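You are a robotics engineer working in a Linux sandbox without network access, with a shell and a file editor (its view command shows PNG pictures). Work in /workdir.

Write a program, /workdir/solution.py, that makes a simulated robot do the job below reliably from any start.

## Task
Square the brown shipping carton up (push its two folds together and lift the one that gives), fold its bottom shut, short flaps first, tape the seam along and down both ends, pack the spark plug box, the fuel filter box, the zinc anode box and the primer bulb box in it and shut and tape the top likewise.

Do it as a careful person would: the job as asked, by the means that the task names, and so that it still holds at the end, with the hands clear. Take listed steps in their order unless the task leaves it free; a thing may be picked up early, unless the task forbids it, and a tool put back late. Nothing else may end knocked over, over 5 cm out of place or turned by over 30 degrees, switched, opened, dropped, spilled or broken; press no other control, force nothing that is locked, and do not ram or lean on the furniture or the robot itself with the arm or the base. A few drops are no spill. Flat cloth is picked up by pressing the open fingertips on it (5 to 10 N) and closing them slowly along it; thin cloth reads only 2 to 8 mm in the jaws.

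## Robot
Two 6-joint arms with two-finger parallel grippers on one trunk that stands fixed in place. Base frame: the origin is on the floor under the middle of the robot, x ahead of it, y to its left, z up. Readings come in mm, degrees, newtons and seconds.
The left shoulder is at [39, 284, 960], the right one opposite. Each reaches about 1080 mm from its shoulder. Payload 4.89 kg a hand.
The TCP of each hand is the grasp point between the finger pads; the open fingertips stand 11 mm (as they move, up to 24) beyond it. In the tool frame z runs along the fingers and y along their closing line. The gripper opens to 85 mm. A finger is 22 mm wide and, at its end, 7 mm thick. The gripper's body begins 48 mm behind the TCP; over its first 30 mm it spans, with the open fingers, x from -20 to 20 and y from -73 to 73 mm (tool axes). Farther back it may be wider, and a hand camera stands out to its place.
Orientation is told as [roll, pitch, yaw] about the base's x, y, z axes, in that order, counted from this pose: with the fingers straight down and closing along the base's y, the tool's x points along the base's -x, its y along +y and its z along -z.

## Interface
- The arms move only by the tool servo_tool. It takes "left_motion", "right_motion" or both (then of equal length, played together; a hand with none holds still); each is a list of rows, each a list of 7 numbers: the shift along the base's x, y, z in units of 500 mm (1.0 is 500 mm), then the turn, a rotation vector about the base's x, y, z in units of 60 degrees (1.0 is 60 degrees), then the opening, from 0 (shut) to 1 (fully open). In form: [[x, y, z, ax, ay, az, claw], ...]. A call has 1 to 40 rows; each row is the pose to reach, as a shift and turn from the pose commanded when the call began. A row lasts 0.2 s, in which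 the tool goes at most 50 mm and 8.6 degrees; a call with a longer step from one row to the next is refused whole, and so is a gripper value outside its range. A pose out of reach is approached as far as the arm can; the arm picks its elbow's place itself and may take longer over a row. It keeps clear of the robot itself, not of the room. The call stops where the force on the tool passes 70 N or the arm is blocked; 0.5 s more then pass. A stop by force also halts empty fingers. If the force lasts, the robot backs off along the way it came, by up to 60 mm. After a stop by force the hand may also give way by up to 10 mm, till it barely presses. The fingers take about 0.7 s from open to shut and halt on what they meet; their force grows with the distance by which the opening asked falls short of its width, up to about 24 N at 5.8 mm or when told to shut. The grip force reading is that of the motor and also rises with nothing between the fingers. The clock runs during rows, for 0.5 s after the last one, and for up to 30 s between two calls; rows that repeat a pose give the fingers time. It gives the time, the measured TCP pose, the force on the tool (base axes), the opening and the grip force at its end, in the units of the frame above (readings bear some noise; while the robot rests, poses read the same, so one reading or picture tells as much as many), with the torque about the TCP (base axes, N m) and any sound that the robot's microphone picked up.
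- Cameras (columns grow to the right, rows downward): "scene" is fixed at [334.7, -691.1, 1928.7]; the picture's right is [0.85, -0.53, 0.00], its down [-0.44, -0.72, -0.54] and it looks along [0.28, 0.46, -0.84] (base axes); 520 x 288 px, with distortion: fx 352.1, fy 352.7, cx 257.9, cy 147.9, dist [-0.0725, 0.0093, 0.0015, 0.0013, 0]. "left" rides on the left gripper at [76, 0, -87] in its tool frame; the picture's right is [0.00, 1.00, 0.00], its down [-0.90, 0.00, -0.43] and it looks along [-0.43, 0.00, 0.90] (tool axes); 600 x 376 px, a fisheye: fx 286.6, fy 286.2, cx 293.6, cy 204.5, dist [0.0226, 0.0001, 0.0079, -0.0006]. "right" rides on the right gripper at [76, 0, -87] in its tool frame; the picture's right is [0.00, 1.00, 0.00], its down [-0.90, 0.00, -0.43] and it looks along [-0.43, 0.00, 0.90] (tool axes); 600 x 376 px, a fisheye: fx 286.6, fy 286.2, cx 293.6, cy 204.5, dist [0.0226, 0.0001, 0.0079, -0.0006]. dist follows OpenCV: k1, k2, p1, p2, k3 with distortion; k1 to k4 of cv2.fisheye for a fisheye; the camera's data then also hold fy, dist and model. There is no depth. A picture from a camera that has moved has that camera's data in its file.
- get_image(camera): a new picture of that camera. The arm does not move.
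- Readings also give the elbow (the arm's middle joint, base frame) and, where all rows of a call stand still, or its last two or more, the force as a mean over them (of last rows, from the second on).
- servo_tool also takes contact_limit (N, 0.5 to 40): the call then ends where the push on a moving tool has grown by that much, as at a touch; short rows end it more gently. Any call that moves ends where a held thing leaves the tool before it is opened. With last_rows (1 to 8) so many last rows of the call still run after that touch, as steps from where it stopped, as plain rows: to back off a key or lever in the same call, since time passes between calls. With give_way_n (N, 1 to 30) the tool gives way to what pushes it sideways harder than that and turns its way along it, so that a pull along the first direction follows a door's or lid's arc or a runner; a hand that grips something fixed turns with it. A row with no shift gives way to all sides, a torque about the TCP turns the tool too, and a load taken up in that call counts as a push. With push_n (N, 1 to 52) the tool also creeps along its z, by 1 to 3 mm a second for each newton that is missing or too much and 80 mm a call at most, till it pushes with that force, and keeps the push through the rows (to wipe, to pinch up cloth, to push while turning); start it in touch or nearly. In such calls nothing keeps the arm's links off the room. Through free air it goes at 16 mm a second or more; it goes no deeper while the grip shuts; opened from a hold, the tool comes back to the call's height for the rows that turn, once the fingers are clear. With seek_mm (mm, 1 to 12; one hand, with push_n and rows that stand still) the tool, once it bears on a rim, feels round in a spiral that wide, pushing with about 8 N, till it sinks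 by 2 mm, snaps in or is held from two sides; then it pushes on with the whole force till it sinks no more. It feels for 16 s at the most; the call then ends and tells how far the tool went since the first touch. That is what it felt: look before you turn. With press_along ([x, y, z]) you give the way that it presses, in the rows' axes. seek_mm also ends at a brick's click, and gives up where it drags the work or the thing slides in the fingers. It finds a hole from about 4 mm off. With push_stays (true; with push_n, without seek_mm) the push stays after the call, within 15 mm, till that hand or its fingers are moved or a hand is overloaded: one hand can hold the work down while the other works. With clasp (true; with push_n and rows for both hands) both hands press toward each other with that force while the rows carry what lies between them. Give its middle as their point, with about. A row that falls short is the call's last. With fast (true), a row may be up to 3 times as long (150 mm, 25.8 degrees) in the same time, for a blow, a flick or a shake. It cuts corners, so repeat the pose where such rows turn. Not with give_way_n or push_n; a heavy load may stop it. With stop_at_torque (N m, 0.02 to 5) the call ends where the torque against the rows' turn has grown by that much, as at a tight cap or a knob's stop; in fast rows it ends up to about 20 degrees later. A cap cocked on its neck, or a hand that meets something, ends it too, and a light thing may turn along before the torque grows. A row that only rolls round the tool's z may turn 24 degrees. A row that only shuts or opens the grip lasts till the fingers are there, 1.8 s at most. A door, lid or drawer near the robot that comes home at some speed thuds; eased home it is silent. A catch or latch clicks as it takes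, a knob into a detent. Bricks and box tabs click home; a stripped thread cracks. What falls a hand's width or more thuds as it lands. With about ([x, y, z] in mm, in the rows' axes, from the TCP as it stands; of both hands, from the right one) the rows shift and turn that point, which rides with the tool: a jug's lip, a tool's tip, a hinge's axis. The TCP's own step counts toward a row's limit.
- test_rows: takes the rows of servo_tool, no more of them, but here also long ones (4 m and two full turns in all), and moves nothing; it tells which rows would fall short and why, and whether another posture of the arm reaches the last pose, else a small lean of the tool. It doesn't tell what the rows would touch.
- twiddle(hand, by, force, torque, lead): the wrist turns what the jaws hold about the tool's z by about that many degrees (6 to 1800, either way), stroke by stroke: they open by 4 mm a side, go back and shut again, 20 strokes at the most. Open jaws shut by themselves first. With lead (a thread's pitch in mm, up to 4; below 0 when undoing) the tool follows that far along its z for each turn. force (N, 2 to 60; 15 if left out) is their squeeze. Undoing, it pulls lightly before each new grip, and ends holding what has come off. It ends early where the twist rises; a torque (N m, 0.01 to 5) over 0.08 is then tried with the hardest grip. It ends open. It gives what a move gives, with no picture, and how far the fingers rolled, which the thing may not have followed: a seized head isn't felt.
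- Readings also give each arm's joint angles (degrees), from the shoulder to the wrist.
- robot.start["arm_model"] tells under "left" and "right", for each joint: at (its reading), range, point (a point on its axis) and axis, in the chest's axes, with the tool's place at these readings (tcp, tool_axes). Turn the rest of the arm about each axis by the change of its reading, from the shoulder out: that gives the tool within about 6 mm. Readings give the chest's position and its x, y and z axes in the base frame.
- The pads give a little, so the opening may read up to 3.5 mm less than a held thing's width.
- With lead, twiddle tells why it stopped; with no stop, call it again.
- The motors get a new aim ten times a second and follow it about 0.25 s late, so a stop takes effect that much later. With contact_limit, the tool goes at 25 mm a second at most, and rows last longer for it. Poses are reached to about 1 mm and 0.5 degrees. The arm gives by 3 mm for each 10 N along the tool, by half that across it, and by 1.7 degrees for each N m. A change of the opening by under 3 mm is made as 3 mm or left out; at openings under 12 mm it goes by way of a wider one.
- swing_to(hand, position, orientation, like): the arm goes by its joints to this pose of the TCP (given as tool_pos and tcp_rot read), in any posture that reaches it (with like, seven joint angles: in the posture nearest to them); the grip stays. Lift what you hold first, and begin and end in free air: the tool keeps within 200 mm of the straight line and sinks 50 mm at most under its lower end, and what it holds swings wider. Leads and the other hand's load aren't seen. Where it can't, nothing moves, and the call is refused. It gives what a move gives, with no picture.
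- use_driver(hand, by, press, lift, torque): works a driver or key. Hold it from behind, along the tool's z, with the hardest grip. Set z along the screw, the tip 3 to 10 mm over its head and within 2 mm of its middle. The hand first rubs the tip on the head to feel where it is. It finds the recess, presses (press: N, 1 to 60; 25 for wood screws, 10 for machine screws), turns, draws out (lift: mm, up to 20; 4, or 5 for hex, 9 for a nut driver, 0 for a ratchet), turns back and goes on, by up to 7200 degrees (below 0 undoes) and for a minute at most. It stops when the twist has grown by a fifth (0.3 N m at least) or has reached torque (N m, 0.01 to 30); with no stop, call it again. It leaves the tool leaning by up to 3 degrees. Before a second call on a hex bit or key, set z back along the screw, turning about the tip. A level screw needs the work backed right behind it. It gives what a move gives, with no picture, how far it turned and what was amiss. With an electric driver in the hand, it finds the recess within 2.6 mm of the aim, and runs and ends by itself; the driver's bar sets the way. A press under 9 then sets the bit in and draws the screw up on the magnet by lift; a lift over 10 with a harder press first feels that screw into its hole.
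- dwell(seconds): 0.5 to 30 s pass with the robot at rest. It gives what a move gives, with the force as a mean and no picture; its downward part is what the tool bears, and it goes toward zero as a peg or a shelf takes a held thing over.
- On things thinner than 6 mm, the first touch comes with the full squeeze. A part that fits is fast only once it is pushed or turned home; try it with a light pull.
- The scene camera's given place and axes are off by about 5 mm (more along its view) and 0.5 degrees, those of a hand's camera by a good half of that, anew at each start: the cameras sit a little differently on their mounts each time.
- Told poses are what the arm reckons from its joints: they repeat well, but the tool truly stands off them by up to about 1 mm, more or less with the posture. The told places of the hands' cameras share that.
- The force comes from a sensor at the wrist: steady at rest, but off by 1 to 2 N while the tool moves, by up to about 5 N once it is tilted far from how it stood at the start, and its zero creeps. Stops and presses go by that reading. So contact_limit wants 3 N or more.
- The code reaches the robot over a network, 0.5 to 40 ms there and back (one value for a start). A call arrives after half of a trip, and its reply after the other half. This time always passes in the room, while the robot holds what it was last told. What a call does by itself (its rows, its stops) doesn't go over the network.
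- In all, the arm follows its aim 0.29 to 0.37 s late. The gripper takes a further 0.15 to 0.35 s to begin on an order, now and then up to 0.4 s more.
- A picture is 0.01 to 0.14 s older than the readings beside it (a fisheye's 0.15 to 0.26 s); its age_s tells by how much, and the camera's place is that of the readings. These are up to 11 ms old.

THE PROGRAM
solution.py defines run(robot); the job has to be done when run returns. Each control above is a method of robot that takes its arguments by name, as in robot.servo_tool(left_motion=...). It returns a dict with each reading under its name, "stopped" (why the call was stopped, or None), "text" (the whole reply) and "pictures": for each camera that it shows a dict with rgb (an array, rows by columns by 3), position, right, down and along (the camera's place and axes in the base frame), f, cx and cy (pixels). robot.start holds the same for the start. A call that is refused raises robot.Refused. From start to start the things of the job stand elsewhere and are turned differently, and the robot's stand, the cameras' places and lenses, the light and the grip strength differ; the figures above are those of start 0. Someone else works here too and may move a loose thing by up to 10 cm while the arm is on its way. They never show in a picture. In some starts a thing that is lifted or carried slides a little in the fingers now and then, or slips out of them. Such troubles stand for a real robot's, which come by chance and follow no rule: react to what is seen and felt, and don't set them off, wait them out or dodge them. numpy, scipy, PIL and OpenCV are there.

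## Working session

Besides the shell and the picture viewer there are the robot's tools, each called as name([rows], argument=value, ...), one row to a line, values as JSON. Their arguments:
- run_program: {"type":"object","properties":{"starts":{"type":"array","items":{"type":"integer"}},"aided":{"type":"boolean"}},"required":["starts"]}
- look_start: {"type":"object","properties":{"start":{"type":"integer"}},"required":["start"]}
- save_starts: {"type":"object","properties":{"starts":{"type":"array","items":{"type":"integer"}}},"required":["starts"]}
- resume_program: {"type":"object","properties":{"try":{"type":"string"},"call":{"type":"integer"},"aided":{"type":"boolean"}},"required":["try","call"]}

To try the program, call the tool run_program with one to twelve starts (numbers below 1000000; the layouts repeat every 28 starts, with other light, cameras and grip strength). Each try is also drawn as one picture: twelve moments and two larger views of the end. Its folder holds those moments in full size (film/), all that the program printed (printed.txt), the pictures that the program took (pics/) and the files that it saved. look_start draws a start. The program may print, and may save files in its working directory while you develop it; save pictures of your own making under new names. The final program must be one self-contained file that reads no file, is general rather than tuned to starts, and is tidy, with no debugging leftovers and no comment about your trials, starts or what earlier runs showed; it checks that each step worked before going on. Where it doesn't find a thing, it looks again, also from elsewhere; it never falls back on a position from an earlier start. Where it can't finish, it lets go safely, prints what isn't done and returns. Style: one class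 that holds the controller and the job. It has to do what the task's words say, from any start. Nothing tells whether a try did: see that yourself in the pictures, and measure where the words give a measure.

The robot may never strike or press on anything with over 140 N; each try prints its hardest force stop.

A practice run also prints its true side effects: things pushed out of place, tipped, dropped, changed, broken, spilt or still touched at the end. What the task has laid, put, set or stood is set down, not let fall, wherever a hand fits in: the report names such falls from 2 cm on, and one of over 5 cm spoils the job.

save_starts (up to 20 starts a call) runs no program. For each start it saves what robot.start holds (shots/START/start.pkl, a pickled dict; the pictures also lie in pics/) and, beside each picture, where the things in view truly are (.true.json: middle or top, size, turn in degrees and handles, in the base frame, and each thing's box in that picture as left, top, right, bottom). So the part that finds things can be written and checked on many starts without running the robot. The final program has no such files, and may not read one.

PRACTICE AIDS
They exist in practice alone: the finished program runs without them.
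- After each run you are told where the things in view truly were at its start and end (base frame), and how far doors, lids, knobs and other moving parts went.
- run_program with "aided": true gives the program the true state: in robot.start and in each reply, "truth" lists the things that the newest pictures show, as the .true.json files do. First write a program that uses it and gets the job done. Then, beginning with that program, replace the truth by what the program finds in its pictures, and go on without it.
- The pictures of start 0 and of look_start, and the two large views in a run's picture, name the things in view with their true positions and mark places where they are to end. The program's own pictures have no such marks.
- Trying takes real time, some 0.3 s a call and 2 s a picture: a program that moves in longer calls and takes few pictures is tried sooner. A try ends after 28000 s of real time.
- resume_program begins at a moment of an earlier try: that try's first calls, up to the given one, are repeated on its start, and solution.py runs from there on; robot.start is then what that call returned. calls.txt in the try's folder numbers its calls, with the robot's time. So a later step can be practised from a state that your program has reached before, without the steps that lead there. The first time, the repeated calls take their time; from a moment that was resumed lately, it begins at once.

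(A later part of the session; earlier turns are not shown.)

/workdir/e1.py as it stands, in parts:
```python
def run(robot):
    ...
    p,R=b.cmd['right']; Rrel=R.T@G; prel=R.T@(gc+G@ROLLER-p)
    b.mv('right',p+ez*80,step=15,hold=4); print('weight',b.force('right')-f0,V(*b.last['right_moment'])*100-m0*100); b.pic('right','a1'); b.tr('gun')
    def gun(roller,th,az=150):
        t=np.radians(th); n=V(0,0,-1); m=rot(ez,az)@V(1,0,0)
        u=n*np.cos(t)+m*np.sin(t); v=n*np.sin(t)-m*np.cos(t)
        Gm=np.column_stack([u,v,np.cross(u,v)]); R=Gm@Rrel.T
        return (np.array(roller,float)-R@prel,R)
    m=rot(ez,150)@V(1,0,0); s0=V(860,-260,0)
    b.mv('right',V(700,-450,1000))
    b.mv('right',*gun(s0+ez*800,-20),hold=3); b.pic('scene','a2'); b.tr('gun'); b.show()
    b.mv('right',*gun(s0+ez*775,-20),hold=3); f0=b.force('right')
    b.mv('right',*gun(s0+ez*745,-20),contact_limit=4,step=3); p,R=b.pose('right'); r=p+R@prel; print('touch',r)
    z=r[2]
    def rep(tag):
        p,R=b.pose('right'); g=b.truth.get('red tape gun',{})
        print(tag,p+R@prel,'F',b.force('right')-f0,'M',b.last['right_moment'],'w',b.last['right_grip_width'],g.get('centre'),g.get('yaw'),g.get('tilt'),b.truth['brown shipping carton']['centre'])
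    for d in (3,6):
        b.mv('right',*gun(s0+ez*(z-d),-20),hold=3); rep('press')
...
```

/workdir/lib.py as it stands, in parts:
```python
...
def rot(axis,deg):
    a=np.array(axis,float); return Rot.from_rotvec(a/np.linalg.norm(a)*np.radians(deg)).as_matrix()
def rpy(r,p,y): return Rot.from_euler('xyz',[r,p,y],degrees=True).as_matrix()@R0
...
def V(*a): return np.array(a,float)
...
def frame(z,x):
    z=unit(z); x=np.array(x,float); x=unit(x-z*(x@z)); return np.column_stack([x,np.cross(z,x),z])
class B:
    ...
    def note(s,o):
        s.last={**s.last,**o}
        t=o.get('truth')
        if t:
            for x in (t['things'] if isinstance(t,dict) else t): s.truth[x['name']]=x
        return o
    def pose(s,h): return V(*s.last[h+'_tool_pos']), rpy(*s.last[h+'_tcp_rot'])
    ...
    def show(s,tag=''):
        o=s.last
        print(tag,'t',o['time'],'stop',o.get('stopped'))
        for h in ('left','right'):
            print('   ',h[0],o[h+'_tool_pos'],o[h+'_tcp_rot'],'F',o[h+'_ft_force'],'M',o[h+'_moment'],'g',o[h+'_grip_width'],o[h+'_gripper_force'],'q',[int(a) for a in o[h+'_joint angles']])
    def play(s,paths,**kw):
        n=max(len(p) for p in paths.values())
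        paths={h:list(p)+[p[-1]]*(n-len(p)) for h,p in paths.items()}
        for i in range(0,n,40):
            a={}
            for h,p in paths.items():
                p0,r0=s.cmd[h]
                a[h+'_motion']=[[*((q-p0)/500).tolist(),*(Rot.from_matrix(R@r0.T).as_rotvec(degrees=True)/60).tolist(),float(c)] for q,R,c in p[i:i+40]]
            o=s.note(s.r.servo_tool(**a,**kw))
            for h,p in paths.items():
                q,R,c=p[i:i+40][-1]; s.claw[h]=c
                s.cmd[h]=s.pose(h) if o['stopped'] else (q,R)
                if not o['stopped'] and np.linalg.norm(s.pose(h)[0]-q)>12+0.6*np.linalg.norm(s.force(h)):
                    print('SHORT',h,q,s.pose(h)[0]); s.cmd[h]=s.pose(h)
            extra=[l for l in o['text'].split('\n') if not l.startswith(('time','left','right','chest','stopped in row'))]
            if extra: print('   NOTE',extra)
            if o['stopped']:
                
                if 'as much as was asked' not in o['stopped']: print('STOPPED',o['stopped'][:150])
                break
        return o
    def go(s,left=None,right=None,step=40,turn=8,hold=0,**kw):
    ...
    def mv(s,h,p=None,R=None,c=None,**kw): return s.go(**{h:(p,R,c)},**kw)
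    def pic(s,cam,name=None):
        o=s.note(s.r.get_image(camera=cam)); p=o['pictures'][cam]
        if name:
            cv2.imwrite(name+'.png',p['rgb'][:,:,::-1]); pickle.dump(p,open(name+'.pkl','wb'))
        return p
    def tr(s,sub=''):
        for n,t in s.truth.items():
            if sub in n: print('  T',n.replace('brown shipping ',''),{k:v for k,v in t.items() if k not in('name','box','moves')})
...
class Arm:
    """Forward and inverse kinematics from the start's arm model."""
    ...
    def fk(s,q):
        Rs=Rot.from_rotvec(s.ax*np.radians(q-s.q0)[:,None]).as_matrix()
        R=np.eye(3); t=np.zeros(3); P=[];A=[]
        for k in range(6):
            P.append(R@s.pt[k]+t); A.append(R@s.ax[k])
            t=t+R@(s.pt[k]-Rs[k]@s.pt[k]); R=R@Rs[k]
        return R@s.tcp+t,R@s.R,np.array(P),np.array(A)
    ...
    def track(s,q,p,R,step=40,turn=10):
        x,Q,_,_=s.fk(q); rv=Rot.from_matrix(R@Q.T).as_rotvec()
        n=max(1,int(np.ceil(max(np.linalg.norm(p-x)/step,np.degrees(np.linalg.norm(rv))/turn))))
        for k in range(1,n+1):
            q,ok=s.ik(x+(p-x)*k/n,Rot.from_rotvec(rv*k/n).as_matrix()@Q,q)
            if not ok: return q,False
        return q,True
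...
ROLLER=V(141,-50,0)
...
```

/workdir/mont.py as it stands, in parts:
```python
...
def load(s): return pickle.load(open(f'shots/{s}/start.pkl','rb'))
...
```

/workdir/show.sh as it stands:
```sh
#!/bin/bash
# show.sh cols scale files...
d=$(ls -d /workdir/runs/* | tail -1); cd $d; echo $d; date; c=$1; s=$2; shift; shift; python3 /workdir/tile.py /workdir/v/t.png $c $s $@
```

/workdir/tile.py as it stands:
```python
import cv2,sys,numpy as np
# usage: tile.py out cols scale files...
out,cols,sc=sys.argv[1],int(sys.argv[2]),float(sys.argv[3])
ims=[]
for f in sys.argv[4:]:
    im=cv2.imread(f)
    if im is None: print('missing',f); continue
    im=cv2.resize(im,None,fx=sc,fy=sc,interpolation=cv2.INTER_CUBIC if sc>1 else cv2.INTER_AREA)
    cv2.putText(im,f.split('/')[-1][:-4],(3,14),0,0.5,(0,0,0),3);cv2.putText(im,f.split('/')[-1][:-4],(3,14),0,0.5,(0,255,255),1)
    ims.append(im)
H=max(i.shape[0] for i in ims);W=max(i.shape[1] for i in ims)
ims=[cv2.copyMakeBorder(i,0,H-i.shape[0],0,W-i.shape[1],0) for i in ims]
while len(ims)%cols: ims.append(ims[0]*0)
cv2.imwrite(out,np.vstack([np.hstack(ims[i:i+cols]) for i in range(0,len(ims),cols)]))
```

View /workdir/v/t.png

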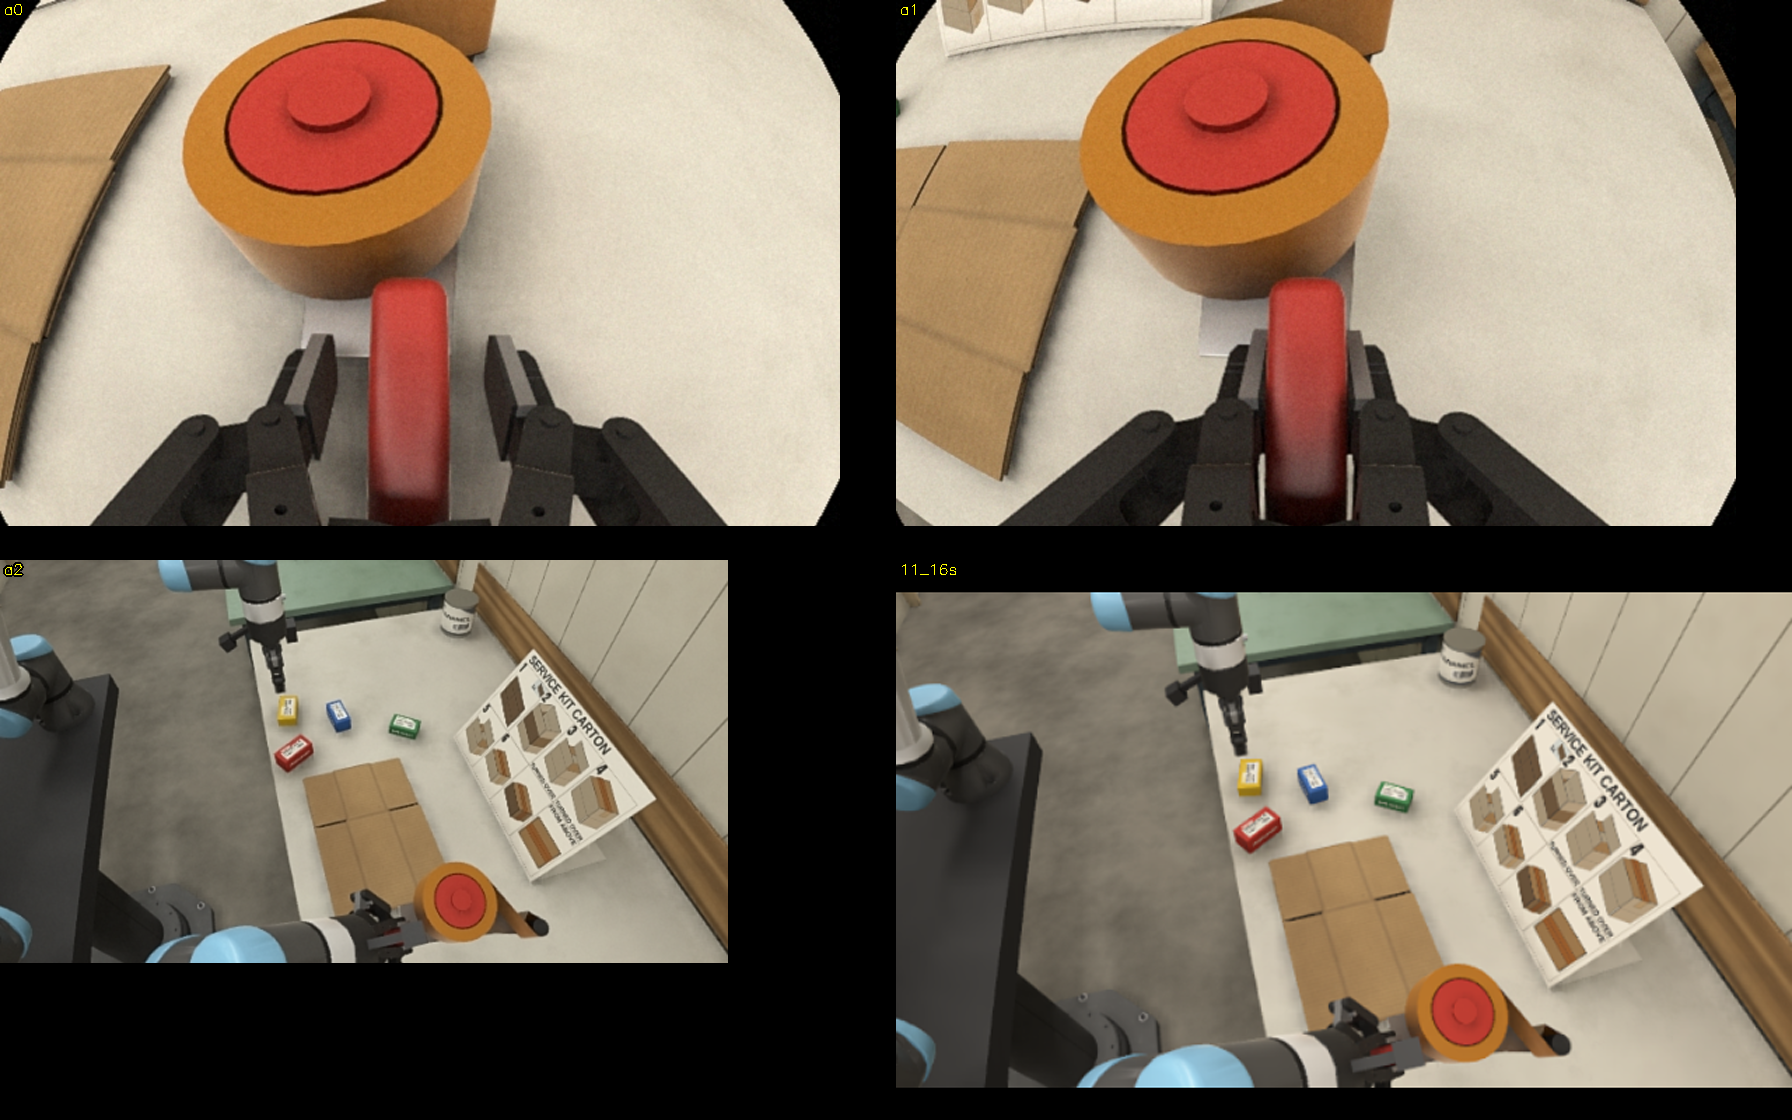

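```bash
cd /workdir && cat > t1.py <<'EOF'
exec(open('lib.py').read())
st=pickle.load(open('shots/20/start.pkl','rb'))
A=Arm(st,'right'); print(A.lim)
ez=V(0,0,1)
def rel(be,side,gu=-55):
    be=np.radians(be); u,v,w=np.eye(3)
    R=frame(u*np.sin(be)-w*np.cos(be),side*(u*np.cos(be)+w*np.sin(be)))
    return R.T,R.T@(ROLLER-V(gu,-18,0))
def gun(roller,th,az,Rrel,prel):
    t=np.radians(th); n=V(0,0,-1); m=rot(ez,az)@V(1,0,0)
    u=n*np.cos(t)+m*np.sin(t); v=n*np.sin(t)-m*np.cos(t)
    Gm=np.column_stack([u,v,np.cross(u,v)]); R=Gm@Rrel.T
    return (np.array(roller,float)-R@prel,R)
A.lim[5]=[-720,720]
c=V(760,-150,0)
for be,side in((45,1),(25,-1)):
  Rrel,prel=rel(be,side)
  for az in (180,160,135,110,90):
    m=rot(ez,az)@V(1,0,0)
    print('beta',be,'side',side,'az',az)
    G=rot(ez,10); R=G@Rrel.T; p=V(794,-456,769)+G@ROLLER-R@prel
    q=V(*st['right_joint angles'])[[0,1,3,4,5,6]]
    if side==1:
        q,ok=A.track(q,p+ez*200,rpy(0,0,-90))
    q,ok=A.track(q,p,R); print('   pick',q,ok)
    for s,z,ph in((-122,870,30),(-122,870,10),(-122,930,10),(0,930,-25),(122,930,-60),(122,870,-60),(122,870,-35)):
        q,ok=A.track(q,*gun(c+m*s+ez*z,ph,az,Rrel,prel)); print('  ',s,z,ph,q,ok)
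EOF
python3 t1.py
```

```text
[[-170.  170.]
 [ -95.  112.]
 [   2.  164.]
 [ -66.  273.]
 [-170.  170.]
 [-175.  175.]]
beta 45 side 1 az 180
   pick [-25.1  46.8 115.6 201.8  66.  153.6] True
   -122 870 30 [ -3.4  88.    2.   40.9  71.8 237.9] False
   -122 870 10 [ -3.5  90.9   2.   35.   68.7 239.5] False
   -122 930 10 [ -3.6  91.3   2.   31.9  66.3 240.6] False
   0 930 -25 [ -3.5  14.3  95.5 131.4  43.6 265.4] True
   122 930 -60 [ -7.5  -1.8 148.1 201.8  38.6 264. ] True
   122 870 -60 [ -7.5  12.6 150.9 219.   38.7 264. ] True
   122 870 -35 [ -5.2  -1.1 130.  159.4  42.2 263.7] True
beta 45 side 1 az 160
   pick [-25.1  46.8 115.6 201.8  66.  153.6] True
   -122 870 30 [ -8.7  73.6   2.   61.4  60.3 255.2] False
   -122 870 10 [ -6.7  54.   34.5  92.   44.2 288.9] True
   -122 930 10 [ -6.7  56.1  21.8  81.3  44.2 288.9] True
   0 930 -25 [  2.   12.9 101.6 154.7  57.1 293.9] True
   122 930 -60 [ 23.9  10.6 136.7 216.5  85.1 290.4] True
   122 870 -60 [ 23.9  21.3 138.5 229.1  85.1 290.4] True
   122 870 -35 [ 12.3   6.1 127.7 185.   67.6 298.2] True
beta 45 side 1 az 135
   pick [-25.1  46.8 115.6 201.8  66.  153.6] True
   -122 870 30 [-15.5  49.5  51.  104.2  37.9 314. ] True
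   -122 870 10 [-10.9  36.6  70.4 129.9  49.1 316.9] True
   -122 930 10 [-10.9  34.6  64.6 122.2  49.1 316.9] True
   0 930 -25 [ 11.7  15.  100.7 165.4  82.  319.9] True
   122 930 -60 [ 43.4  27.7 108.8 200.5 126.3 308.3] True
   122 870 -60 [ 43.4  34.4 110.2 208.5 126.3 308.3] True
   122 870 -35 [ 30.2  19.  111.2 183.9 102.2 324.1] True
beta 45 side 1 az 110
   pick [-25.1  46.8 115.6 201.8  66.  153.6] True
   -122 870 30 [-20.5  31.   89.1 146.8  43.3 -16.2] True
   -122 870 10 [-11.9  24.   93.8 155.4  61.4 -17.9] True
   -122 930 10 [-11.9  20.7  89.  147.3  61.4 -17.9] True
   0 930 -25 [ 20.6  21.1  92.1 160.8 107.9 -17.8] True
   122 930 -60 [ 46.5  45.1  74.  164.5 149.7 -27.5] True
   122 870 -60 [ 46.5  49.5  75.7 170.7 149.7 -27.5] True
   122 870 -35 [ 37.3  33.6  86.  163.4 126.7 -12.8] True
beta 45 side 1 az 90
   pick [-25.1  46.8 115.6 201.8  66.  153.6] True
   -122 870 30 [-21.4  19.5 111.  171.3  54.1   5.1] True
   -122 870 10 [ -8.9  15.5 107.4 167.3  76.7   0.7] True
   -122 930 10 [ -8.9  11.5 102.6 158.4  76.7   0.7] True
   0 930 -25 [ 25.1  27.6  80.7 147.  124.8   2.1] True
   122 930 -60 [ 43.9  61.9  34.2 109.8 158.7   7.6] True
   122 870 -60 [ 43.9  64.2  38.6 116.5 158.7   7.6] True
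   122 870 -35 [ 37.6  46.3  60.4 135.  138.8   9.6] True
beta 25 side -1 az 180
   pick [-21.1  40.1 108.2 170.1  77.4 -28.7] True
   -122 870 30 [ -8.4 112.    2.  -66.   61.1  42.7] False
   -122 870 10 [ -8.6 112.    2.  -66.   58.   39.8] False
   -122 930 10 [ -8.9 112.    2.  -66.   54.9  37.3] False
   0 930 -25 [ -9.  112.    2.  -66.   53.1  34.1] False
   122 930 -60 [ -9.5  57.7 117.2 -66.   42.1  72.6] False
   122 870 -60 [-10.3  54.3 122.6 -66.   38.6  76.1] False
   122 870 -35 [-10.6  50.5 126.6 -66.   36.6  78. ] False
beta 25 side -1 az 160
   pick [-21.1  40.1 108.2 170.1  77.4 -28.7] True
   -122 870 30 [-12.7  78.6   2.   50.2  42.6  64.9] False
   -122 870 10 [ -9.9  50.5  53.1 115.5  25.2 114.1] True
   -122 930 10 [ -9.9  48.7  47.5 108.1  25.2 114. ] True
   0 930 -25 [ -4.   18.7 105.9 172.4  34.7 116. ] True
   122 930 -60 [ 10.5  16.8 138.6 230.1  53.4 108.4] True
   122 870 -60 [ 10.5  28.5 139.2 242.5  53.4 108.4] True
   122 870 -35 [  3.2  15.  130.6 204.8  42.5 118.6] True
beta 25 side -1 az 135
   pick [-21.1  40.1 108.2 170.1  77.4 -28.7] True
   -122 870 30 [-17.4  48.7  69.  150.1  25.7 157.7] True
   -122 870 10 [-13.7  39.3  81.4 165.2  35.7 151.4] True
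   -122 930 10 [-13.7  35.6  78.1 158.1  35.7 151.4] True
   0 930 -25 [  5.9  19.1 108.4 192.3  64.3 141.3] True
   122 930 -60 [ 35.8  29.  116.3 222.8 102.5 120.4] True
   122 870 -60 [ 35.8  36.8 116.7 231.  102.5 120.4] True
   122 870 -35 [ 23.8  24.  118.1 211.7  84.2 140.2] True
beta 25 side -1 az 110
   pick [-21.1  40.1 108.2 170.1  77.4 -28.7] True
   -122 870 30 [ -21.    36.2   98.1  190.4   41.  -174.4] True
   -122 870 10 [ -13.5   28.8  102.8  191.4   55.8 -187.1] True
   -122 930 10 [ -13.5   23.8   99.8  183.4   55.8 -187.1] True
   0 930 -25 [  17.6   23.3  102.3  192.9   98.  -203.9] True
   122 930 -60 [  43.6   45.6   83.3  201.7  134.3 -230.2] True
   122 870 -60 [  43.6   51.    83.8  207.6  134.3 -230.2] True
   122 870 -35 [  35.    36.6   95.   198.5  118.  -206.4] True
beta 25 side -1 az 90
   pick [-21.1  40.1 108.2 170.1  77.4 -28.7] True
   -122 870 30 [ -19.6   26.7  117.5  209.1   59.8 -160.7] True
   -122 870 10 [  -8.4   21.7  115.4  201.9   78.2 -174.5] True
   -122 930 10 [  -8.4   15.7  112.3  192.8   78.2 -174.5] True
   0 930 -25 [  24.6   29.6   91.9  184.4  122.6 -191.8] True
   122 930 -60 [  43.2   61.7   49.9  174.3  152.5 -217.9] True
   122 870 -60 [  43.2   65.9   50.6  179.3  152.5 -217.9] True
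   122 870 -35 [  37.5   48.2   71.8  178.8  138.  -193.5] True
```

```bash
cd /workdir && python3 - <<'EOF'
s=open('e1.py').read()
s=s.replace("""    b.mv('right',V(700,-450,1000))
""","""    b.mv('right',V(620,-450,1080),rpy(0,0,-160))
    for a in (-80,0,60): b.mv('right',V(620,-450,1080),rpy(0,0,a))
    b.pic('right','a8')
""")
open('e1.py','w').write(s)
s=open('base.py').read()
s=s.replace("print('SHORT',h,q,s.pose(h)[0]); s.cmd[h]=s.pose(h)","print('SHORT',h,q,s.pose(h)[0]); s.cmd[h]=s.pose(h); short=True")
s=s.replace("            o=s.note(s.r.servo_tool(**a,**kw))","            o=s.note(s.r.servo_tool(**a,**kw)); short=False")
s=s.replace("            if o['stopped']:\n","            if short: break\n            if o['stopped']:\n")
open('base.py','w').write(s)
EOF
cat base.py kin.py cam.py > lib.py; cat lib.py e1.py > solution.py
```

```text
(no output)
```

run_program(starts=[20], aided=true)

```text
start 20: the program ran to its end; ended at 49 s after 31 calls; force stops 0; side effects: kit tape gun is still touched; picture: runs/018_start20/film.png
truly, at the start (base frame, mm): brown shipping carton middle [775.0, -45.0, 742.0], turned -90.0 degrees; spark plug box middle [653.0, 298.0, 754.0], turned 78.0 degrees; brown shipping carton inside top [730.0, -45.0, 818.0], turned -90.0 degrees; fuel filter box middle [782.0, 233.0, 760.0], turned -82.0 degrees; zinc anode box middle [946.0, 152.0, 755.0], turned -36.0 degrees; primer bulb box middle [643.0, 135.0, 761.0], turned 31.0 degrees; brown shipping carton back bottom flap middle [686.0, -195.0, 751.0], turned to 0.0 degrees (shut 90.0, open 0.0); brown shipping carton back wall middle [775.0, -195.0, 751.0], turned to 178.0 degrees (shut 90.0, open 0.0); brown shipping carton front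 bottom flap middle [686.0, -45.0, 742.0], turned to 0.0 degrees (shut 90.0, open 0.0); brown shipping carton left bottom flap middle [690.0, -10.0, 748.0], turned to 0.0 degrees (shut 90.0, open 0.0); brown shipping carton back top flap middle [864.0, -195.0, 751.0], turned to 0.0 degrees (shut 90.0, open 0.0); brown shipping carton left wall middle [775.0, -10.0, 748.0], turned to 2.0 degrees (shut 90.0, open 0.0); red tape gun middle [794.0, -456.0, 769.0], turned 10.0 degrees; brown shipping carton front top flap middle [864.0, -45.0, 742.0], turned to 0.0 degrees (shut 90.0, open 0.0); brown shipping carton left top flap middle [860.0, -10.0, 748.0], turned to 0.0 degrees (shut 90.0, open 0.0)
truly, at the end (base frame, mm): brown shipping carton middle [775.0, -45.0, 742.0], turned -90.0 degrees; spark plug box middle [653.0, 298.0, 754.0], turned 78.0 degrees; brown shipping carton inside top [730.0, -45.0, 818.0], turned -90.0 degrees; fuel filter box middle [782.0, 233.0, 760.0], turned -82.0 degrees; zinc anode box middle [946.0, 152.0, 755.0], turned -36.0 degrees; primer bulb box middle [643.0, 135.0, 761.0], turned 31.0 degrees; red tape gun middle [832.0, -238.0, 862.0], turned 147.0 degrees; brown shipping carton right top flap middle [860.0, -230.0, 744.0], turned to 0.0 degrees (shut 90.0, open 0.0); brown shipping carton back top flap middle [864.0, -195.0, 751.0], turned to 0.4 degrees (shut 90.0, open 0.0); brown shipping carton left bottom flap middle [690.0, -10.0, 748.0], turned to 0.0 degrees (shut 90.0, open 0.0); brown shipping carton front bottom flap middle [686.0, -45.0, 742.0], turned to 0.1 degrees (shut 90.0, open 0.0); brown shipping carton left wall middle [775.0, -10.0, 748.0], turned to 2.0 degrees (shut 90.0, open 0.0); brown shipping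 carton right wall middle [775.0, -230.0, 744.0], turned to 2.0 degrees (shut 90.0, open 0.0); brown shipping carton back wall middle [775.0, -195.0, 751.0], turned to 178.0 degrees (shut 90.0, open 0.0); brown shipping carton back bottom flap middle [686.0, -195.0, 751.0], turned to 0.3 degrees (shut 90.0, open 0.0); brown shipping carton left top flap middle [860.0, -10.0, 748.0], turned to 0.0 degrees (shut 90.0, open 0.0)
truly, parts that move: brown shipping carton back bottom flap turns from 90 (shut) to 0 (open) degrees: 0 at the start, 0 to 0.3 on the way, 0.3 at the end; brown shipping carton back wall turns from 90 (shut) to 0 (open) degrees: 178 at the start, 178 to 178 on the way, 178 at the end; brown shipping carton front bottom flap turns from 90 (shut) to 0 (open) degrees: 0 at the start, 0 to 0.1 on the way, 0.1 at the end; brown shipping carton left bottom flap turns from 90 (shut) to 0 (open) degrees: 0 at the start, 0 to 0 on the way, 0 at the end; brown shipping carton back top flap turns from 90 (shut) to 0 (open) degrees: 0 at the start, 0 to 0.4 on the way, 0.4 at the end; brown shipping carton left wall turns from 90 (shut) to 0 (open) degrees: 2 at the start, 2 to 2 on the way, 2 at the end; brown shipping carton front top flap turns from 90 (shut) to 0 (open) degrees: 0 at the start, 0 to 0 on the way, -0 at the end; brown shipping carton left top flap turns from 90 (shut) to 0 (open) degrees: 0 at the start, 0 to 0 on the way, 0 at the end
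grip 22.0 26.7
weight [ 0.3  0.4 -4.4] [-18.  31.  -5.]
  T red tape gun {'centre': [794.0, -457.0, 848.0], 'size': [307.0, 125.0, 58.0], 'yaw': 10.0, 'tilt': 0, 'foot_top_z': [819.0, 878.0], 'handles': [[705.0, -490.0, 849.0]]}
  T red tape gun {'centre': [861.0, -253.0, 950.0], 'size': [307.0, 125.0, 58.0], 'yaw': -20.0, 'tilt': 93, 'foot_top_z': [783.0, 1117.0], 'handles': [[817.0, -234.0, 1032.0]]}
 t 24.1 stop None
    l [639.8, 160.4, 999.8] [0.0, 0.0, 0.0] F [0.1, 0.1, -0.4] M [-0.02, 0.01, -0.01] g 85.0 0.0 q [11, 20, 0, 87, 107, 90, 11]
    r [827.5, -241.4, 994.8] [-26.8, -41.4, 78.6] F [-1.7, -0.7, -6.4] M [0.34, -0.16, -0.08] g 22.0 27.1 q [-6, 31, 0, 93, 161, 56, -63]
touch [ 860.8 -259.2  761. ]
press [ 860.3 -261.1  760.9] F [ 1.  -0.1  7.9] M [0.29, -0.3, 0.0] w 22.0 [861.0, -254.0, 911.0] -19.0 93 [775.0, -45.0, 746.0]
press [ 860.4 -261.4  760.7] F [-0.1  0.3 13.1] M [0.22, -0.3, -0.03] w 22.0 [861.0, -254.0, 911.0] -20.0 93 [775.0, -45.0, 746.0]
10 [ 855.2 -259.8  760.8] F [ 2.4 -1.1 10.6] M [-0.06, -0.69, -0.04] w 22.0 [854.0, -250.0, 911.0] -20.0 93 [775.0, -45.0, 746.0]
30 [ 837.6 -249.8  761.3] F [ 1.9 -1.6 11. ] M [-0.08, -0.81, -0.06] w 22.0 [836.0, -240.0, 912.0] -21.0 93 [775.0, -45.0, 746.0]
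60 [ 812.8 -235.4  761.8] F [ 1.7 -1.6 12.2] M [-0.18, -0.81, -0.09] w 22.0 [811.0, -226.0, 912.0] -21.0 93 [775.0, -45.0, 746.0]
100 [ 778.9 -215.9  762.5] F [ 1.3 -2.5 13.2] M [-0.14, -0.87, -0.05] w 22.0 [777.0, -206.0, 913.0] -21.0 93 [775.0, -45.0, 746.0]
140 [ 744.6 -195.6  763.1] F [ 1.9 -1.7 14.4] M [-0.23, -0.97, -0.09] w 22.0 [742.0, -186.0, 914.0] -21.0 93 [775.0, -45.0, 746.0]
lift [ 728.8 -185.4  785.7] F [ 0.3 -0.5 -0.7] M [0.39, -0.21, -0.08] w 22.0 [731.0, -179.0, 936.0] -20.0 93 [775.0, -45.0, 742.0]
tilt [ 727.3 -185.9  793.1] F [ 0.7 -3.5 12.7] M [0.67, 0.79, 0.3] w 22.0 [856.0, -253.0, 832.0] 147.0 91 [775.0, -45.0, 746.0]
away [ 703.3 -172.2  820.4] F [ 2.4 -1.5 -0.2] M [0.38, -0.08, 0.07] w 22.0 [832.0, -238.0, 862.0] 147.0 91 [775.0, -45.0, 742.0]
['spark plug box', 'fuel filter box', 'zinc anode box', 'primer bulb box', 'red tape gun']
```

```bash
cd /workdir && ./show.sh 2 1.4 a8.png a3.png a4.png a5.png a6.png a7.png
```

```text
/workdir/runs/018_start20
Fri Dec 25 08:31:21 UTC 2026
```

View /workdir/v/t.png

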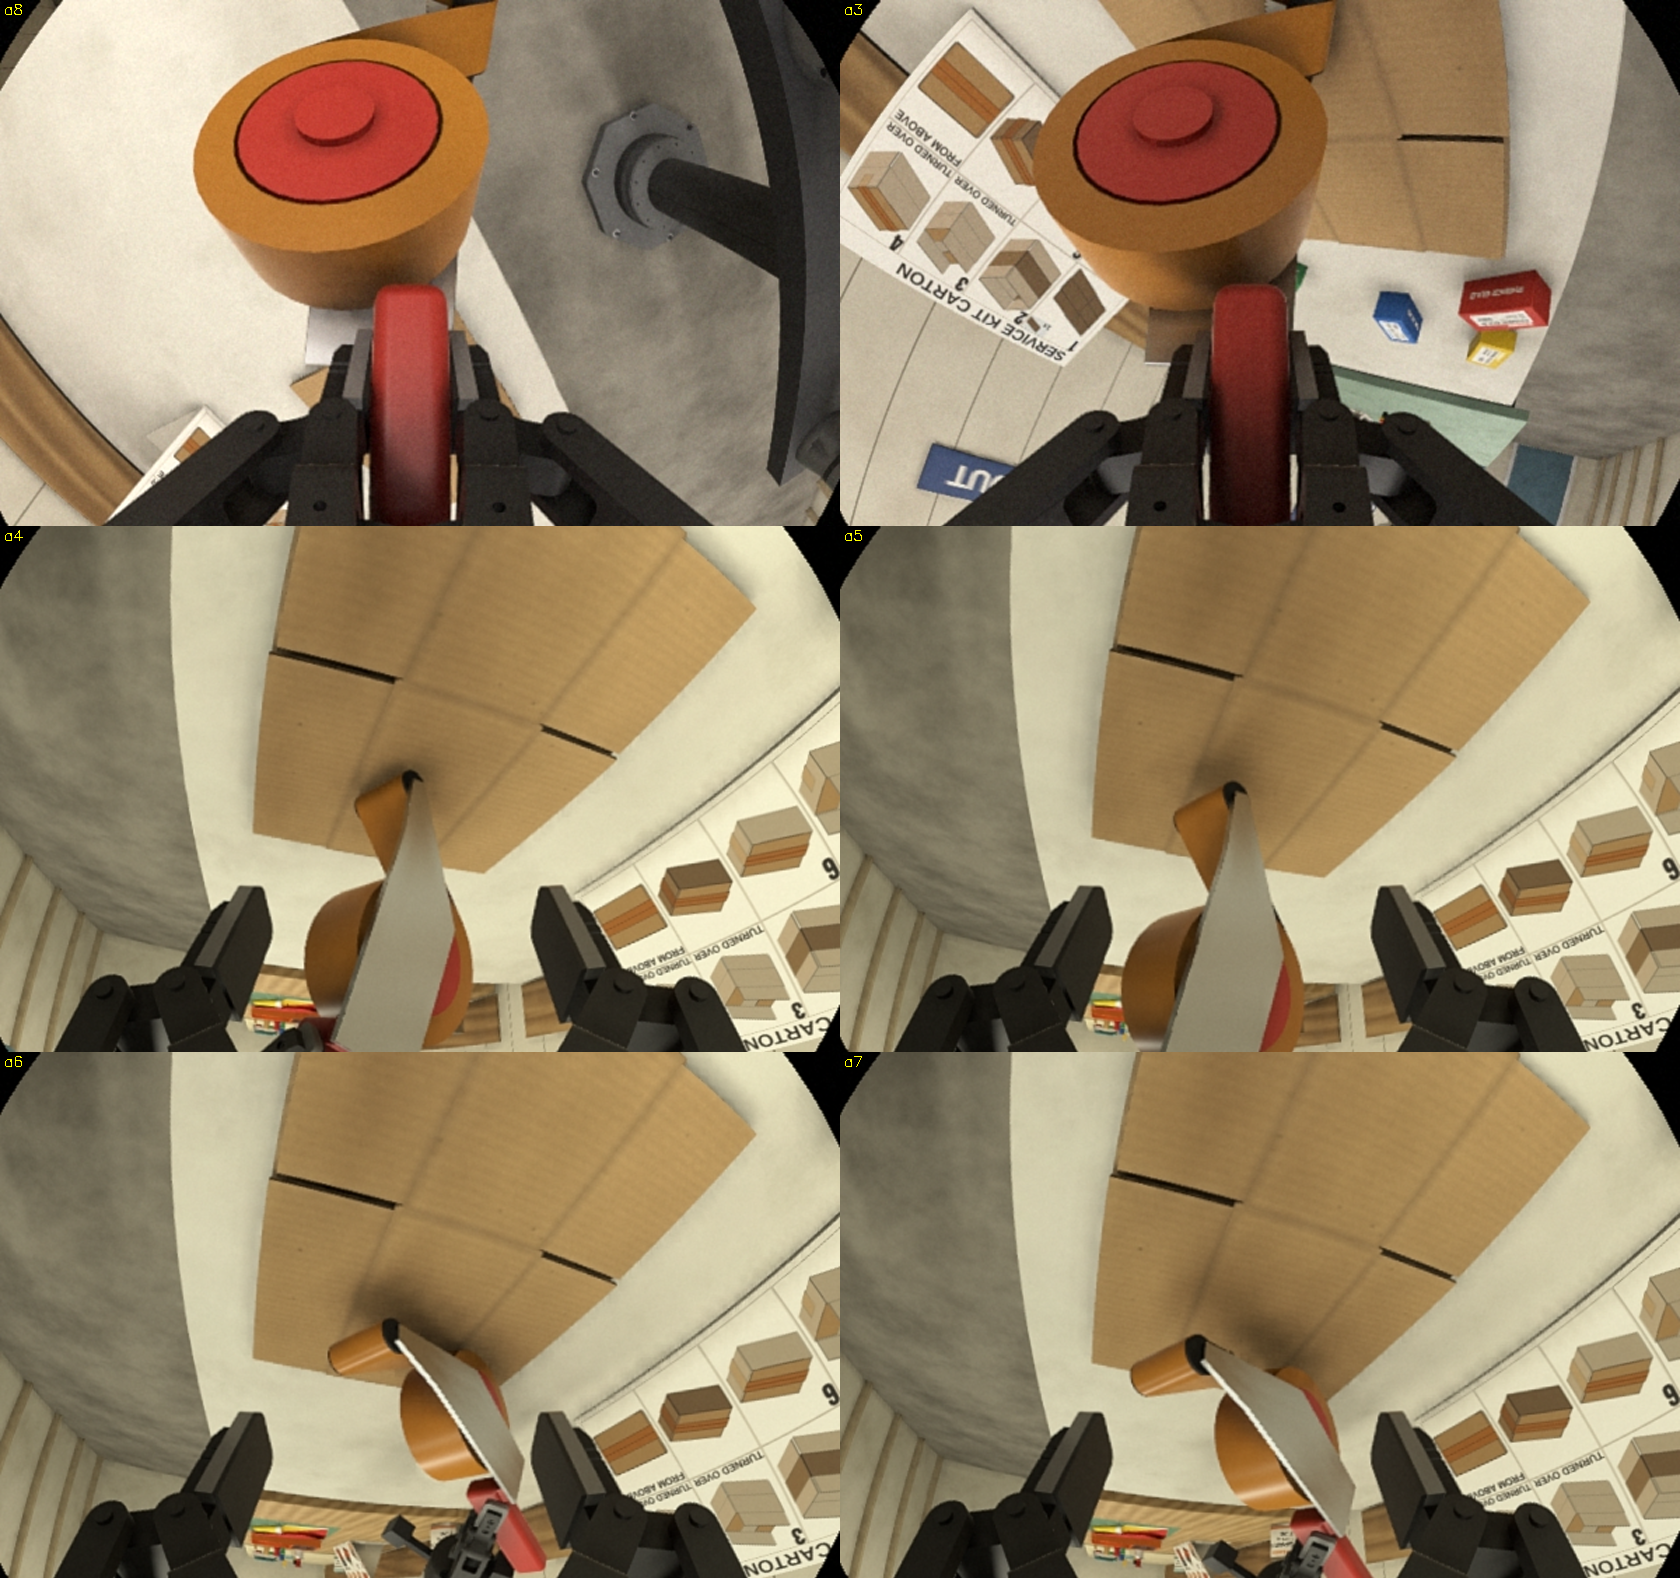

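```bash
cd /workdir
cat > t1.py <<'EOF'
exec(open('lib.py').read())
st=pickle.load(open('shots/20/start.pkl','rb'))
ez=V(0,0,1)
def clasp(c,K,sg,gam,el,off=0):
    t,a,n=K.T; g=np.radians(gam); e=np.radians(el)
    d=t*np.cos(e)-n*np.sin(e)
    z=-sg*a*np.cos(g)+d*np.sin(g); x=sg*a*np.sin(g)+d*np.cos(g)
    return c+sg*a*(110+off)-20*z+11*x,frame(z,x)
for h,sg in (('left',1),('right',-1)):
  A=Arm(st,h)
  for gam,el in((55,10),):
   for y0,y1,c0,c1 in((0,45,V(775,-50,825),V(770,-160,865)),(45,45,V(770,-160,865),V(770,-160,825))):
    q=V(*st[h+'_joint angles'])[[0,1,3,4,5,6]]
    print(h,gam,el,y0,y1)
    p,R=clasp(c0,rot(ez,y0)@rot([0,1,0],80),sg,gam,el); q,ok=A.track(q,p+ez*100,R)
    for k in np.linspace(0,1,5):
        K=rot(ez,y0+(y1-y0)*k)@rot([0,1,0],90*k)
        q,ok=A.track(q,*clasp(c0+(c1-c0)*k+ez*50*np.sin(k*np.pi),K,sg,gam,el)); print('  ',q,ok,A.fk(q)[2][3:5].round())if k in(0,1) else print('  ',q,ok)
import glob
D=[]
for s in range(28):
    T={}
    for f in glob.glob(f'shots/{s}/pics/*.true.json'):
        for t in json.load(open(f))['things']: T[t['name']]=t
    r=[]
    for n in T:
        if n.endswith(' box'):
            c=V(*T[n]['centre']); r.append('%d,%d(%d/%d)'%(c[0],c[1],np.hypot(c[0]-60,c[1]-420),np.hypot(c[0]-60,c[1]+420)))
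    g=T.get('red tape gun',{}); c=T['brown shipping carton']; l=T.get('carton leaflet',{})
    print(s,c['centre'][:2],c['yaw'],'G',g.get('centre',[0,0])[:2],g.get('yaw'),'L',l.get('centre',[0,0])[:2],l.get('yaw'),*r)
EOF
python3 t1.py
```

```text
left 55 10 0 45
   [  7.3  65.9  95.2 241.9  62.2 -88.6] True [[570. 347. 763.]
 [554. 221. 763.]]
   [ 14.8  48.4 104.6 216.2  77.8 -76. ] True
   [ 19.8  38.  102.6 188.1  83.8 -56.3] True
   [ 21.8  36.1  97.  168.7  79.7 -35.1] True
   [ 21.9  39.4  93.9 163.6  69.2 -14.2] True [[ 573.  206. 1020.]
 [ 525.   88. 1020.]]
left 55 10 45 45
   [ 43.2  67.1  78.1 221.8 142.  -73.7] True [[504.  -6. 804.]
 [418. -99. 804.]]
   [ 40.5  51.2  90.1 196.1 130.1 -45.6] True
   [ 35.4  41.8  93.9 179.5 111.6 -29.7] True
   [ 28.8  39.5  94.9 171.3  90.6 -20.3] True
   [ 21.9  43.2  94.4 168.   69.2 -14.2] True [[573. 206. 980.]
 [525.  88. 980.]]
right 55 10 0 45
   [ -3.8  64.6 100.6 244.7  51.3 -90.8] True [[ 543. -445.  763.]
 [ 552. -318.  763.]]
   [  -8.7   47.2  102.3  195.3   39.2 -106.9] True
   [  -9.3   40.7   85.4  134.4   42.7 -129.5] True
   [  -6.7   52.6   51.7   87.7   56.5 -139.4] True
   [  -3.8  112.     2.   -66.    71.3 -138. ] False [[ 811. -463.  641.]
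 [ 819. -336.  641.]]
right 55 10 45 45
   [  -9.5   90.7   50.7  -66.    52.4 -116.3] False [[ 721. -524.  648.]
 [ 742. -399.  648.]]
   [ -10.6   87.3   57.3  -66.    48.4 -113.3] False
   [ -11.5   83.7   64.3  -66.    44.6 -112.8] False
   [ -12.3   80.3   71.5  -66.    41.3 -114.8] False
   [ -12.7   77.4   78.4  -66.    39.  -119.4] False [[ 623. -540.  695.]
 [ 651. -416.  695.]]
0 [753.0, -225.0] -95.0 G [0, 0] None L [0, 0] None 715,136(713/859) 819,188(793/972) 762,-1(818/817) 901,9(936/944)
1 [784.0, -94.0] -67.0 G [835.0, -455.0] 15.0 L [0, 0] None 656,81(685/778) 654,192(636/852) 763,149(753/904) 893,122(884/993)
2 [740.0, -147.0] -67.0 G [0, 0] None L [0, 0] None 799,163(782/941) 762,292(713/999) 849,45(873/915) 923,169(898/1044)Traceback (most recent call last):
  File "/workdir/t1.py", line 29, in <module>
    g=T.get('red tape gun',{}); c=T['brown shipping carton']; l=T.get('carton leaflet',{})
                                  ~^^^^^^^^^^^^^^^^^^^^^^^^^
KeyError: 'brown shipping carton'
```

```bash
cd /workdir && cat > c.py <<'EOF'
ez=V(0,0,1); SG={'left':1,'right':-1}
def ax(az): return rot(ez,az)@V(1,0,0)
def claspose(c,a,d,sg,off,gam=50):
    g=np.radians(gam)
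    z=-sg*a*np.cos(g)+d*np.sin(g); x=sg*a*np.sin(g)+d*np.cos(g)
    return c+sg*a*(110+off)-19*z+11*x,frame(z,x)
def both(b,c,az,el,off,claw=0.65):
    a=ax(az); d=ax(az-90)*np.cos(np.radians(el))-ez*np.sin(np.radians(el))
    return {h:(*claspose(c,a,d,sg,off),claw) for h,sg in SG.items()}
def sweep(b,keys,**kw):
    P={'left':[],'right':[]}
    for k0,k1 in zip(keys,keys[1:]):
        n=int(np.ceil(max(np.linalg.norm(k1[0]-k0[0])/20,abs(k1[1]-k0[1])/5,abs(k1[2]-k0[2])/6,abs(k1[3]-k0[3])/6,1)))
        for i in range(1,n+1):
            g=both(b,*[u+(v-u)*i/n for u,v in zip(k0,k1)])
            for h in P: P[h].append(g[h])
    return b.play(P,**kw)
def T(b,n): return b.truth['brown shipping carton '+n]
def rim(b,end):
    f,k=V(*T(b,f'front {end} flap')['pivot']),V(*T(b,f'back {end} flap')['pivot'])
    a=V(*T(b,f'front {end} flap')['axis']); az=np.degrees(np.arctan2(a[1],a[0]))%180
    return (f+k)/2,az
def carry(b,c0,az0,c1,az1,roll,el=42,lift=900):
    up=V(0,0,130)
    b.go(**both(b,c0+up,az0,el,35)); b.go(**both(b,c0,az0,el,35))
    sweep(b,[(c0,az0,el,35),(c0,az0,el,-4),(c0,az0,el,-4),(c0,az0,el,-4)]); b.st('clasp')
    h0=V(*c0[:2],lift); h1=V(*c1[:2],lift)
    sweep(b,[(c0,az0,el,-4),(h0,az0,el,-4),(h1,az1,el+roll,-4),(c1+ez*8,az1,el+roll,-4)]); b.st('over'); b.pic('scene','c%d'%b.n); b.n+=1
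    b.go(**both(b,c1-ez*12,az1,el+roll,-4),contact_limit=3,step=4); b.st('down')
    c=c1.copy(); c[2]+=b.pose('left')[0][2]-both(b,c1,az1,el+roll,-4)['left'][0][2]; print('set at',c)
    sweep(b,[(c,az1,el+roll,-4),(c,az1,el+roll,30),(c+up,az1,el+roll,40)]); b.pic('scene','c%d'%b.n); b.n+=1; b.st('free')
EOF
cat > e1.py <<'EOF'
def run(robot):
    b=B(robot); b.show()
    b.go(left=(b.cmd['left'][0]+V(0,20,150),),right=(b.cmd['right'][0]+V(0,-20,100),))
    b.pic('scene'); b.st('start'); c,az=rim(b,'bottom'); c=c+ax(az-90)*50; print(c,az)
    c1=V(760,-80,865.5)
    carry(b,c+ez*3,az,c1,90,90)
    print(rim(b,'bottom'))
    c,az=rim(b,'bottom'); c[2]=865.5
    carry(b,c,az,V(770,-170,865.5),135,0,lift=885)
    print(rim(b,'bottom')); b.show(); b.tr('flap')
EOF
cat lib.py c.py e1.py > solution.py
```

```text
(no output)
```

resume_program(try="runs/014_start20", call=37, aided=true)

```text
start 20: the program ran to its end; ended at 91 s after 18 calls; force stops 0; side effects: kit carton right is still touched; kit carton left is still touched; picture: runs/019_start20/film.png
truly, at the start (base frame, mm): brown shipping carton middle [775.0, -45.0, 742.0], turned -90.0 degrees; spark plug box middle [653.0, 298.0, 754.0], turned 78.0 degrees; brown shipping carton inside top [730.0, -45.0, 818.0], turned -90.0 degrees; fuel filter box middle [782.0, 233.0, 760.0], turned -82.0 degrees; zinc anode box middle [946.0, 152.0, 755.0], turned -36.0 degrees; primer bulb box middle [643.0, 135.0, 761.0], turned 31.0 degrees; brown shipping carton back bottom flap middle [686.0, -195.0, 751.0], turned to 0.0 degrees (shut 90.0, open 0.0); brown shipping carton back wall middle [775.0, -195.0, 751.0], turned to 178.0 degrees (shut 90.0, open 0.0); brown shipping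 carton front bottom flap middle [686.0, -45.0, 742.0], turned to 0.0 degrees (shut 90.0, open 0.0); brown shipping carton left bottom flap middle [690.0, -10.0, 748.0], turned to 0.0 degrees (shut 90.0, open 0.0); brown shipping carton back top flap middle [864.0, -195.0, 751.0], turned to 0.0 degrees (shut 90.0, open 0.0); brown shipping carton left wall middle [775.0, -10.0, 748.0], turned to 2.0 degrees (shut 90.0, open 0.0); red tape gun middle [794.0, -456.0, 769.0], turned 10.0 degrees; brown shipping carton front top flap middle [864.0, -45.0, 742.0], turned to 0.0 degrees (shut 90.0, open 0.0); brown shipping carton left top flap middle [860.0, -10.0, 748.0], turned to 0.0 degrees (shut 90.0, open 0.0)
truly, at the end (base frame, mm): brown shipping carton middle [714.0, -223.0, 868.0], turned -45.0 degrees; spark plug box middle [653.0, 298.0, 754.0], turned 78.0 degrees; brown shipping carton inside top [768.0, -168.0, 912.0], turned -45.0 degrees; fuel filter box middle [782.0, 233.0, 760.0], turned -82.0 degrees; zinc anode box middle [946.0, 152.0, 755.0], turned -36.0 degrees; primer bulb box middle [643.0, 135.0, 761.0], turned 31.0 degrees; brown shipping carton left wall middle [691.0, -91.0, 866.0], turned to 87.8 degrees (shut 90.0, open 0.0); brown shipping carton right wall middle [849.0, -250.0, 869.0], turned to 87.8 degrees (shut 90.0, open 0.0); brown shipping carton right bottom flap middle [848.0, -249.0, 954.0], turned to -0.0 degrees (shut 90.0, open 0.0); brown shipping carton left bottom flap middle [691.0, -90.0, 951.0], turned to -0.0 degrees (shut 90.0, open 0.0); brown shipping carton left top flap middle [692.0, -92.0, 781.0], turned to 0.0 degrees (shut 90.0, open 0.0); brown shipping carton right top flap middle [850.0, -251.0, 784.0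], turned to 0.0 degrees (shut 90.0, open 0.0); brown shipping carton back wall middle [827.0, -118.0, 868.0], turned to 92.2 degrees (shut 90.0, open 0.0); brown shipping carton front bottom flap middle [713.0, -222.0, 957.0], turned to 0.0 degrees (shut 90.0, open 0.0); brown shipping carton front top flap middle [715.0, -223.0, 779.0], turned to 0.8 degrees (shut 90.0, open 0.0); brown shipping carton back bottom flap middle [826.0, -117.0, 957.0], turned to 0.0 degrees (shut 90.0, open 0.0)
truly, parts that move: brown shipping carton back bottom flap turns from 90 (shut) to 0 (open) degrees: 0 at the start, 0 to 0 on the way, 0 at the end; brown shipping carton back wall turns from 90 (shut) to 0 (open) degrees: 178 at the start, 89.9 to 178 on the way, 92.2 at the end; brown shipping carton front bottom flap turns from 90 (shut) to 0 (open) degrees: 0 at the start, 0 to 0 on the way, 0 at the end; brown shipping carton left bottom flap turns from 90 (shut) to 0 (open) degrees: 0 at the start, 0 to 0 on the way, -0 at the end; brown shipping carton back top flap turns from 90 (shut) to 0 (open) degrees: 0 at the start, 0 to 0.4 on the way, 0.4 at the end; brown shipping carton left wall turns from 90 (shut) to 0 (open) degrees: 2 at the start, 2 to 90.1 on the way, 87.8 at the end; brown shipping carton front top flap turns from 90 (shut) to 0 (open) degrees: 0 at the start, 0 to 1.1 on the way, 0.8 at the end; brown shipping carton left top flap turns from 90 (shut) to 0 (open) degrees: 0 at the start, 0 to 0 on the way, 0 at the end
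| 683,-80,867 -90.0 90 W 90 B(l,r,f,b) -0,-0,0,0 T 0,0,1,0
over L 670,-80,890 F -19.7,24.8,-3.1 R 856,-271,893 F 21.2,-23.2,-2.0 | 711,-223,887 -45.0 90 W 88 B(l,r,f,b) -0,-0,0,0 T 0,0,1,0
down L 668,-80,872 F -0.9,5.4,-1.2 R 857,-271,875 F 2.1,-3.3,-2.5 | 711,-223,868 -45.0 90 W 87 B(l,r,f,b) -0,-0,0,0 T 0,0,1,0
set at [ 770. -170.  867.]
SHORT left [ 645.4  -53.3 1002. ] [671.6 -79.2 871.6]
SHORT right [ 886.7 -294.6 1002. ] [ 859.2 -270.9  874.8]
free L 672,-79,872 F -5.8,8.9,-1.6 R 859,-271,875 F 6.4,-7.7,-2.2 | 714,-223,868 -45.0 90 W 88 B(l,r,f,b) -0,-0,0,0 T 0,0,1,0
(array([ 769.5, -170. ,  918. ]), np.float64(135.0))
 t 90.9 stop None
    l [671.6, -79.2, 871.6] [55.1, -25.2, -77.2] F [-5.8, 8.9, -1.6] M [0.0, -0.02, -0.5] g 55.3 1.1 q [37, 50, 0, 93, 197, 118, -40]
    r [859.2, -270.9, 874.8] [-55.0, -24.1, 163.3] F [6.4, -7.7, -2.2] M [0.33, -0.15, 0.04] g 54.9 0.8 q [-13, 53, 0, 62, 96, 33, -175]
  T carton left bottom flap {'centre': [691.0, -90.0, 951.0], 'handles': [[708.0, -74.0, 981.0]], 'axis': [0.74, 0.68, 0.0], 'pivot': [691.0, -91.0, 913.0], 'now': -0.0, 'shut_open': [90.0, 0.0]}
  T carton back bottom flap {'centre': [826.0, -117.0, 957.0], 'handles': [[851.0, -142.0, 987.0]], 'axis': [0.71, -0.71, 0.01], 'pivot': [826.0, -118.0, 918.0], 'now': 0.0, 'shut_open': [90.0, 0.0]}
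  T carton right bottom flap {'centre': [848.0, -249.0, 954.0], 'handles': [[830.0, -265.0, 984.0]], 'axis': [-0.74, -0.68, 0.0], 'pivot': [849.0, -249.0, 916.0], 'now': -0.0, 'shut_open': [90.0, 0.0]}
  T carton left top flap {'centre': [692.0, -92.0, 781.0], 'handles': [[692.0, -92.0, 752.0]], 'axis': [-0.74, -0.68, 0.0], 'pivot': [692.0, -91.0, 820.0], 'now': 0.0, 'shut_open': [90.0, 0.0]}
  T carton front bottom flap {'centre': [713.0, -222.0, 957.0], 'handles': [[688.0, -196.0, 986.0]], 'axis': [-0.71, 0.71, -0.01], 'pivot': [713.0, -222.0, 918.0], 'now': 0.0, 'shut_open': [90.0, 0.0]}
  T carton back top flap {'centre': [835.0, -81.0, 778.0], 'handles': [[835.0, -81.0, 748.0]], 'axis': [0.0, 1.0, 0.0], 'pivot': [835.0, -81.0, 816.0], 'now': 0.4, 'shut_open': [90.0, 0.0]}
  T carton right top flap {'centre': [850.0, -251.0, 784.0], 'handles': [[850.0, -251.0, 755.0]], 'axis': [0.74, 0.68, 0.0], 'pivot': [849.0, -250.0, 823.0], 'now': 0.0, 'shut_open': [90.0, 0.0]}
  T carton front top flap {'centre': [715.0, -223.0, 779.0], 'handles': [[716.0, -223.0, 749.0]], 'axis': [0.71, -0.71, 0.01], 'pivot': [714.0, -223.0, 817.0], 'now': 0.8, 'shut_open': [90.0, 0.0]}
```

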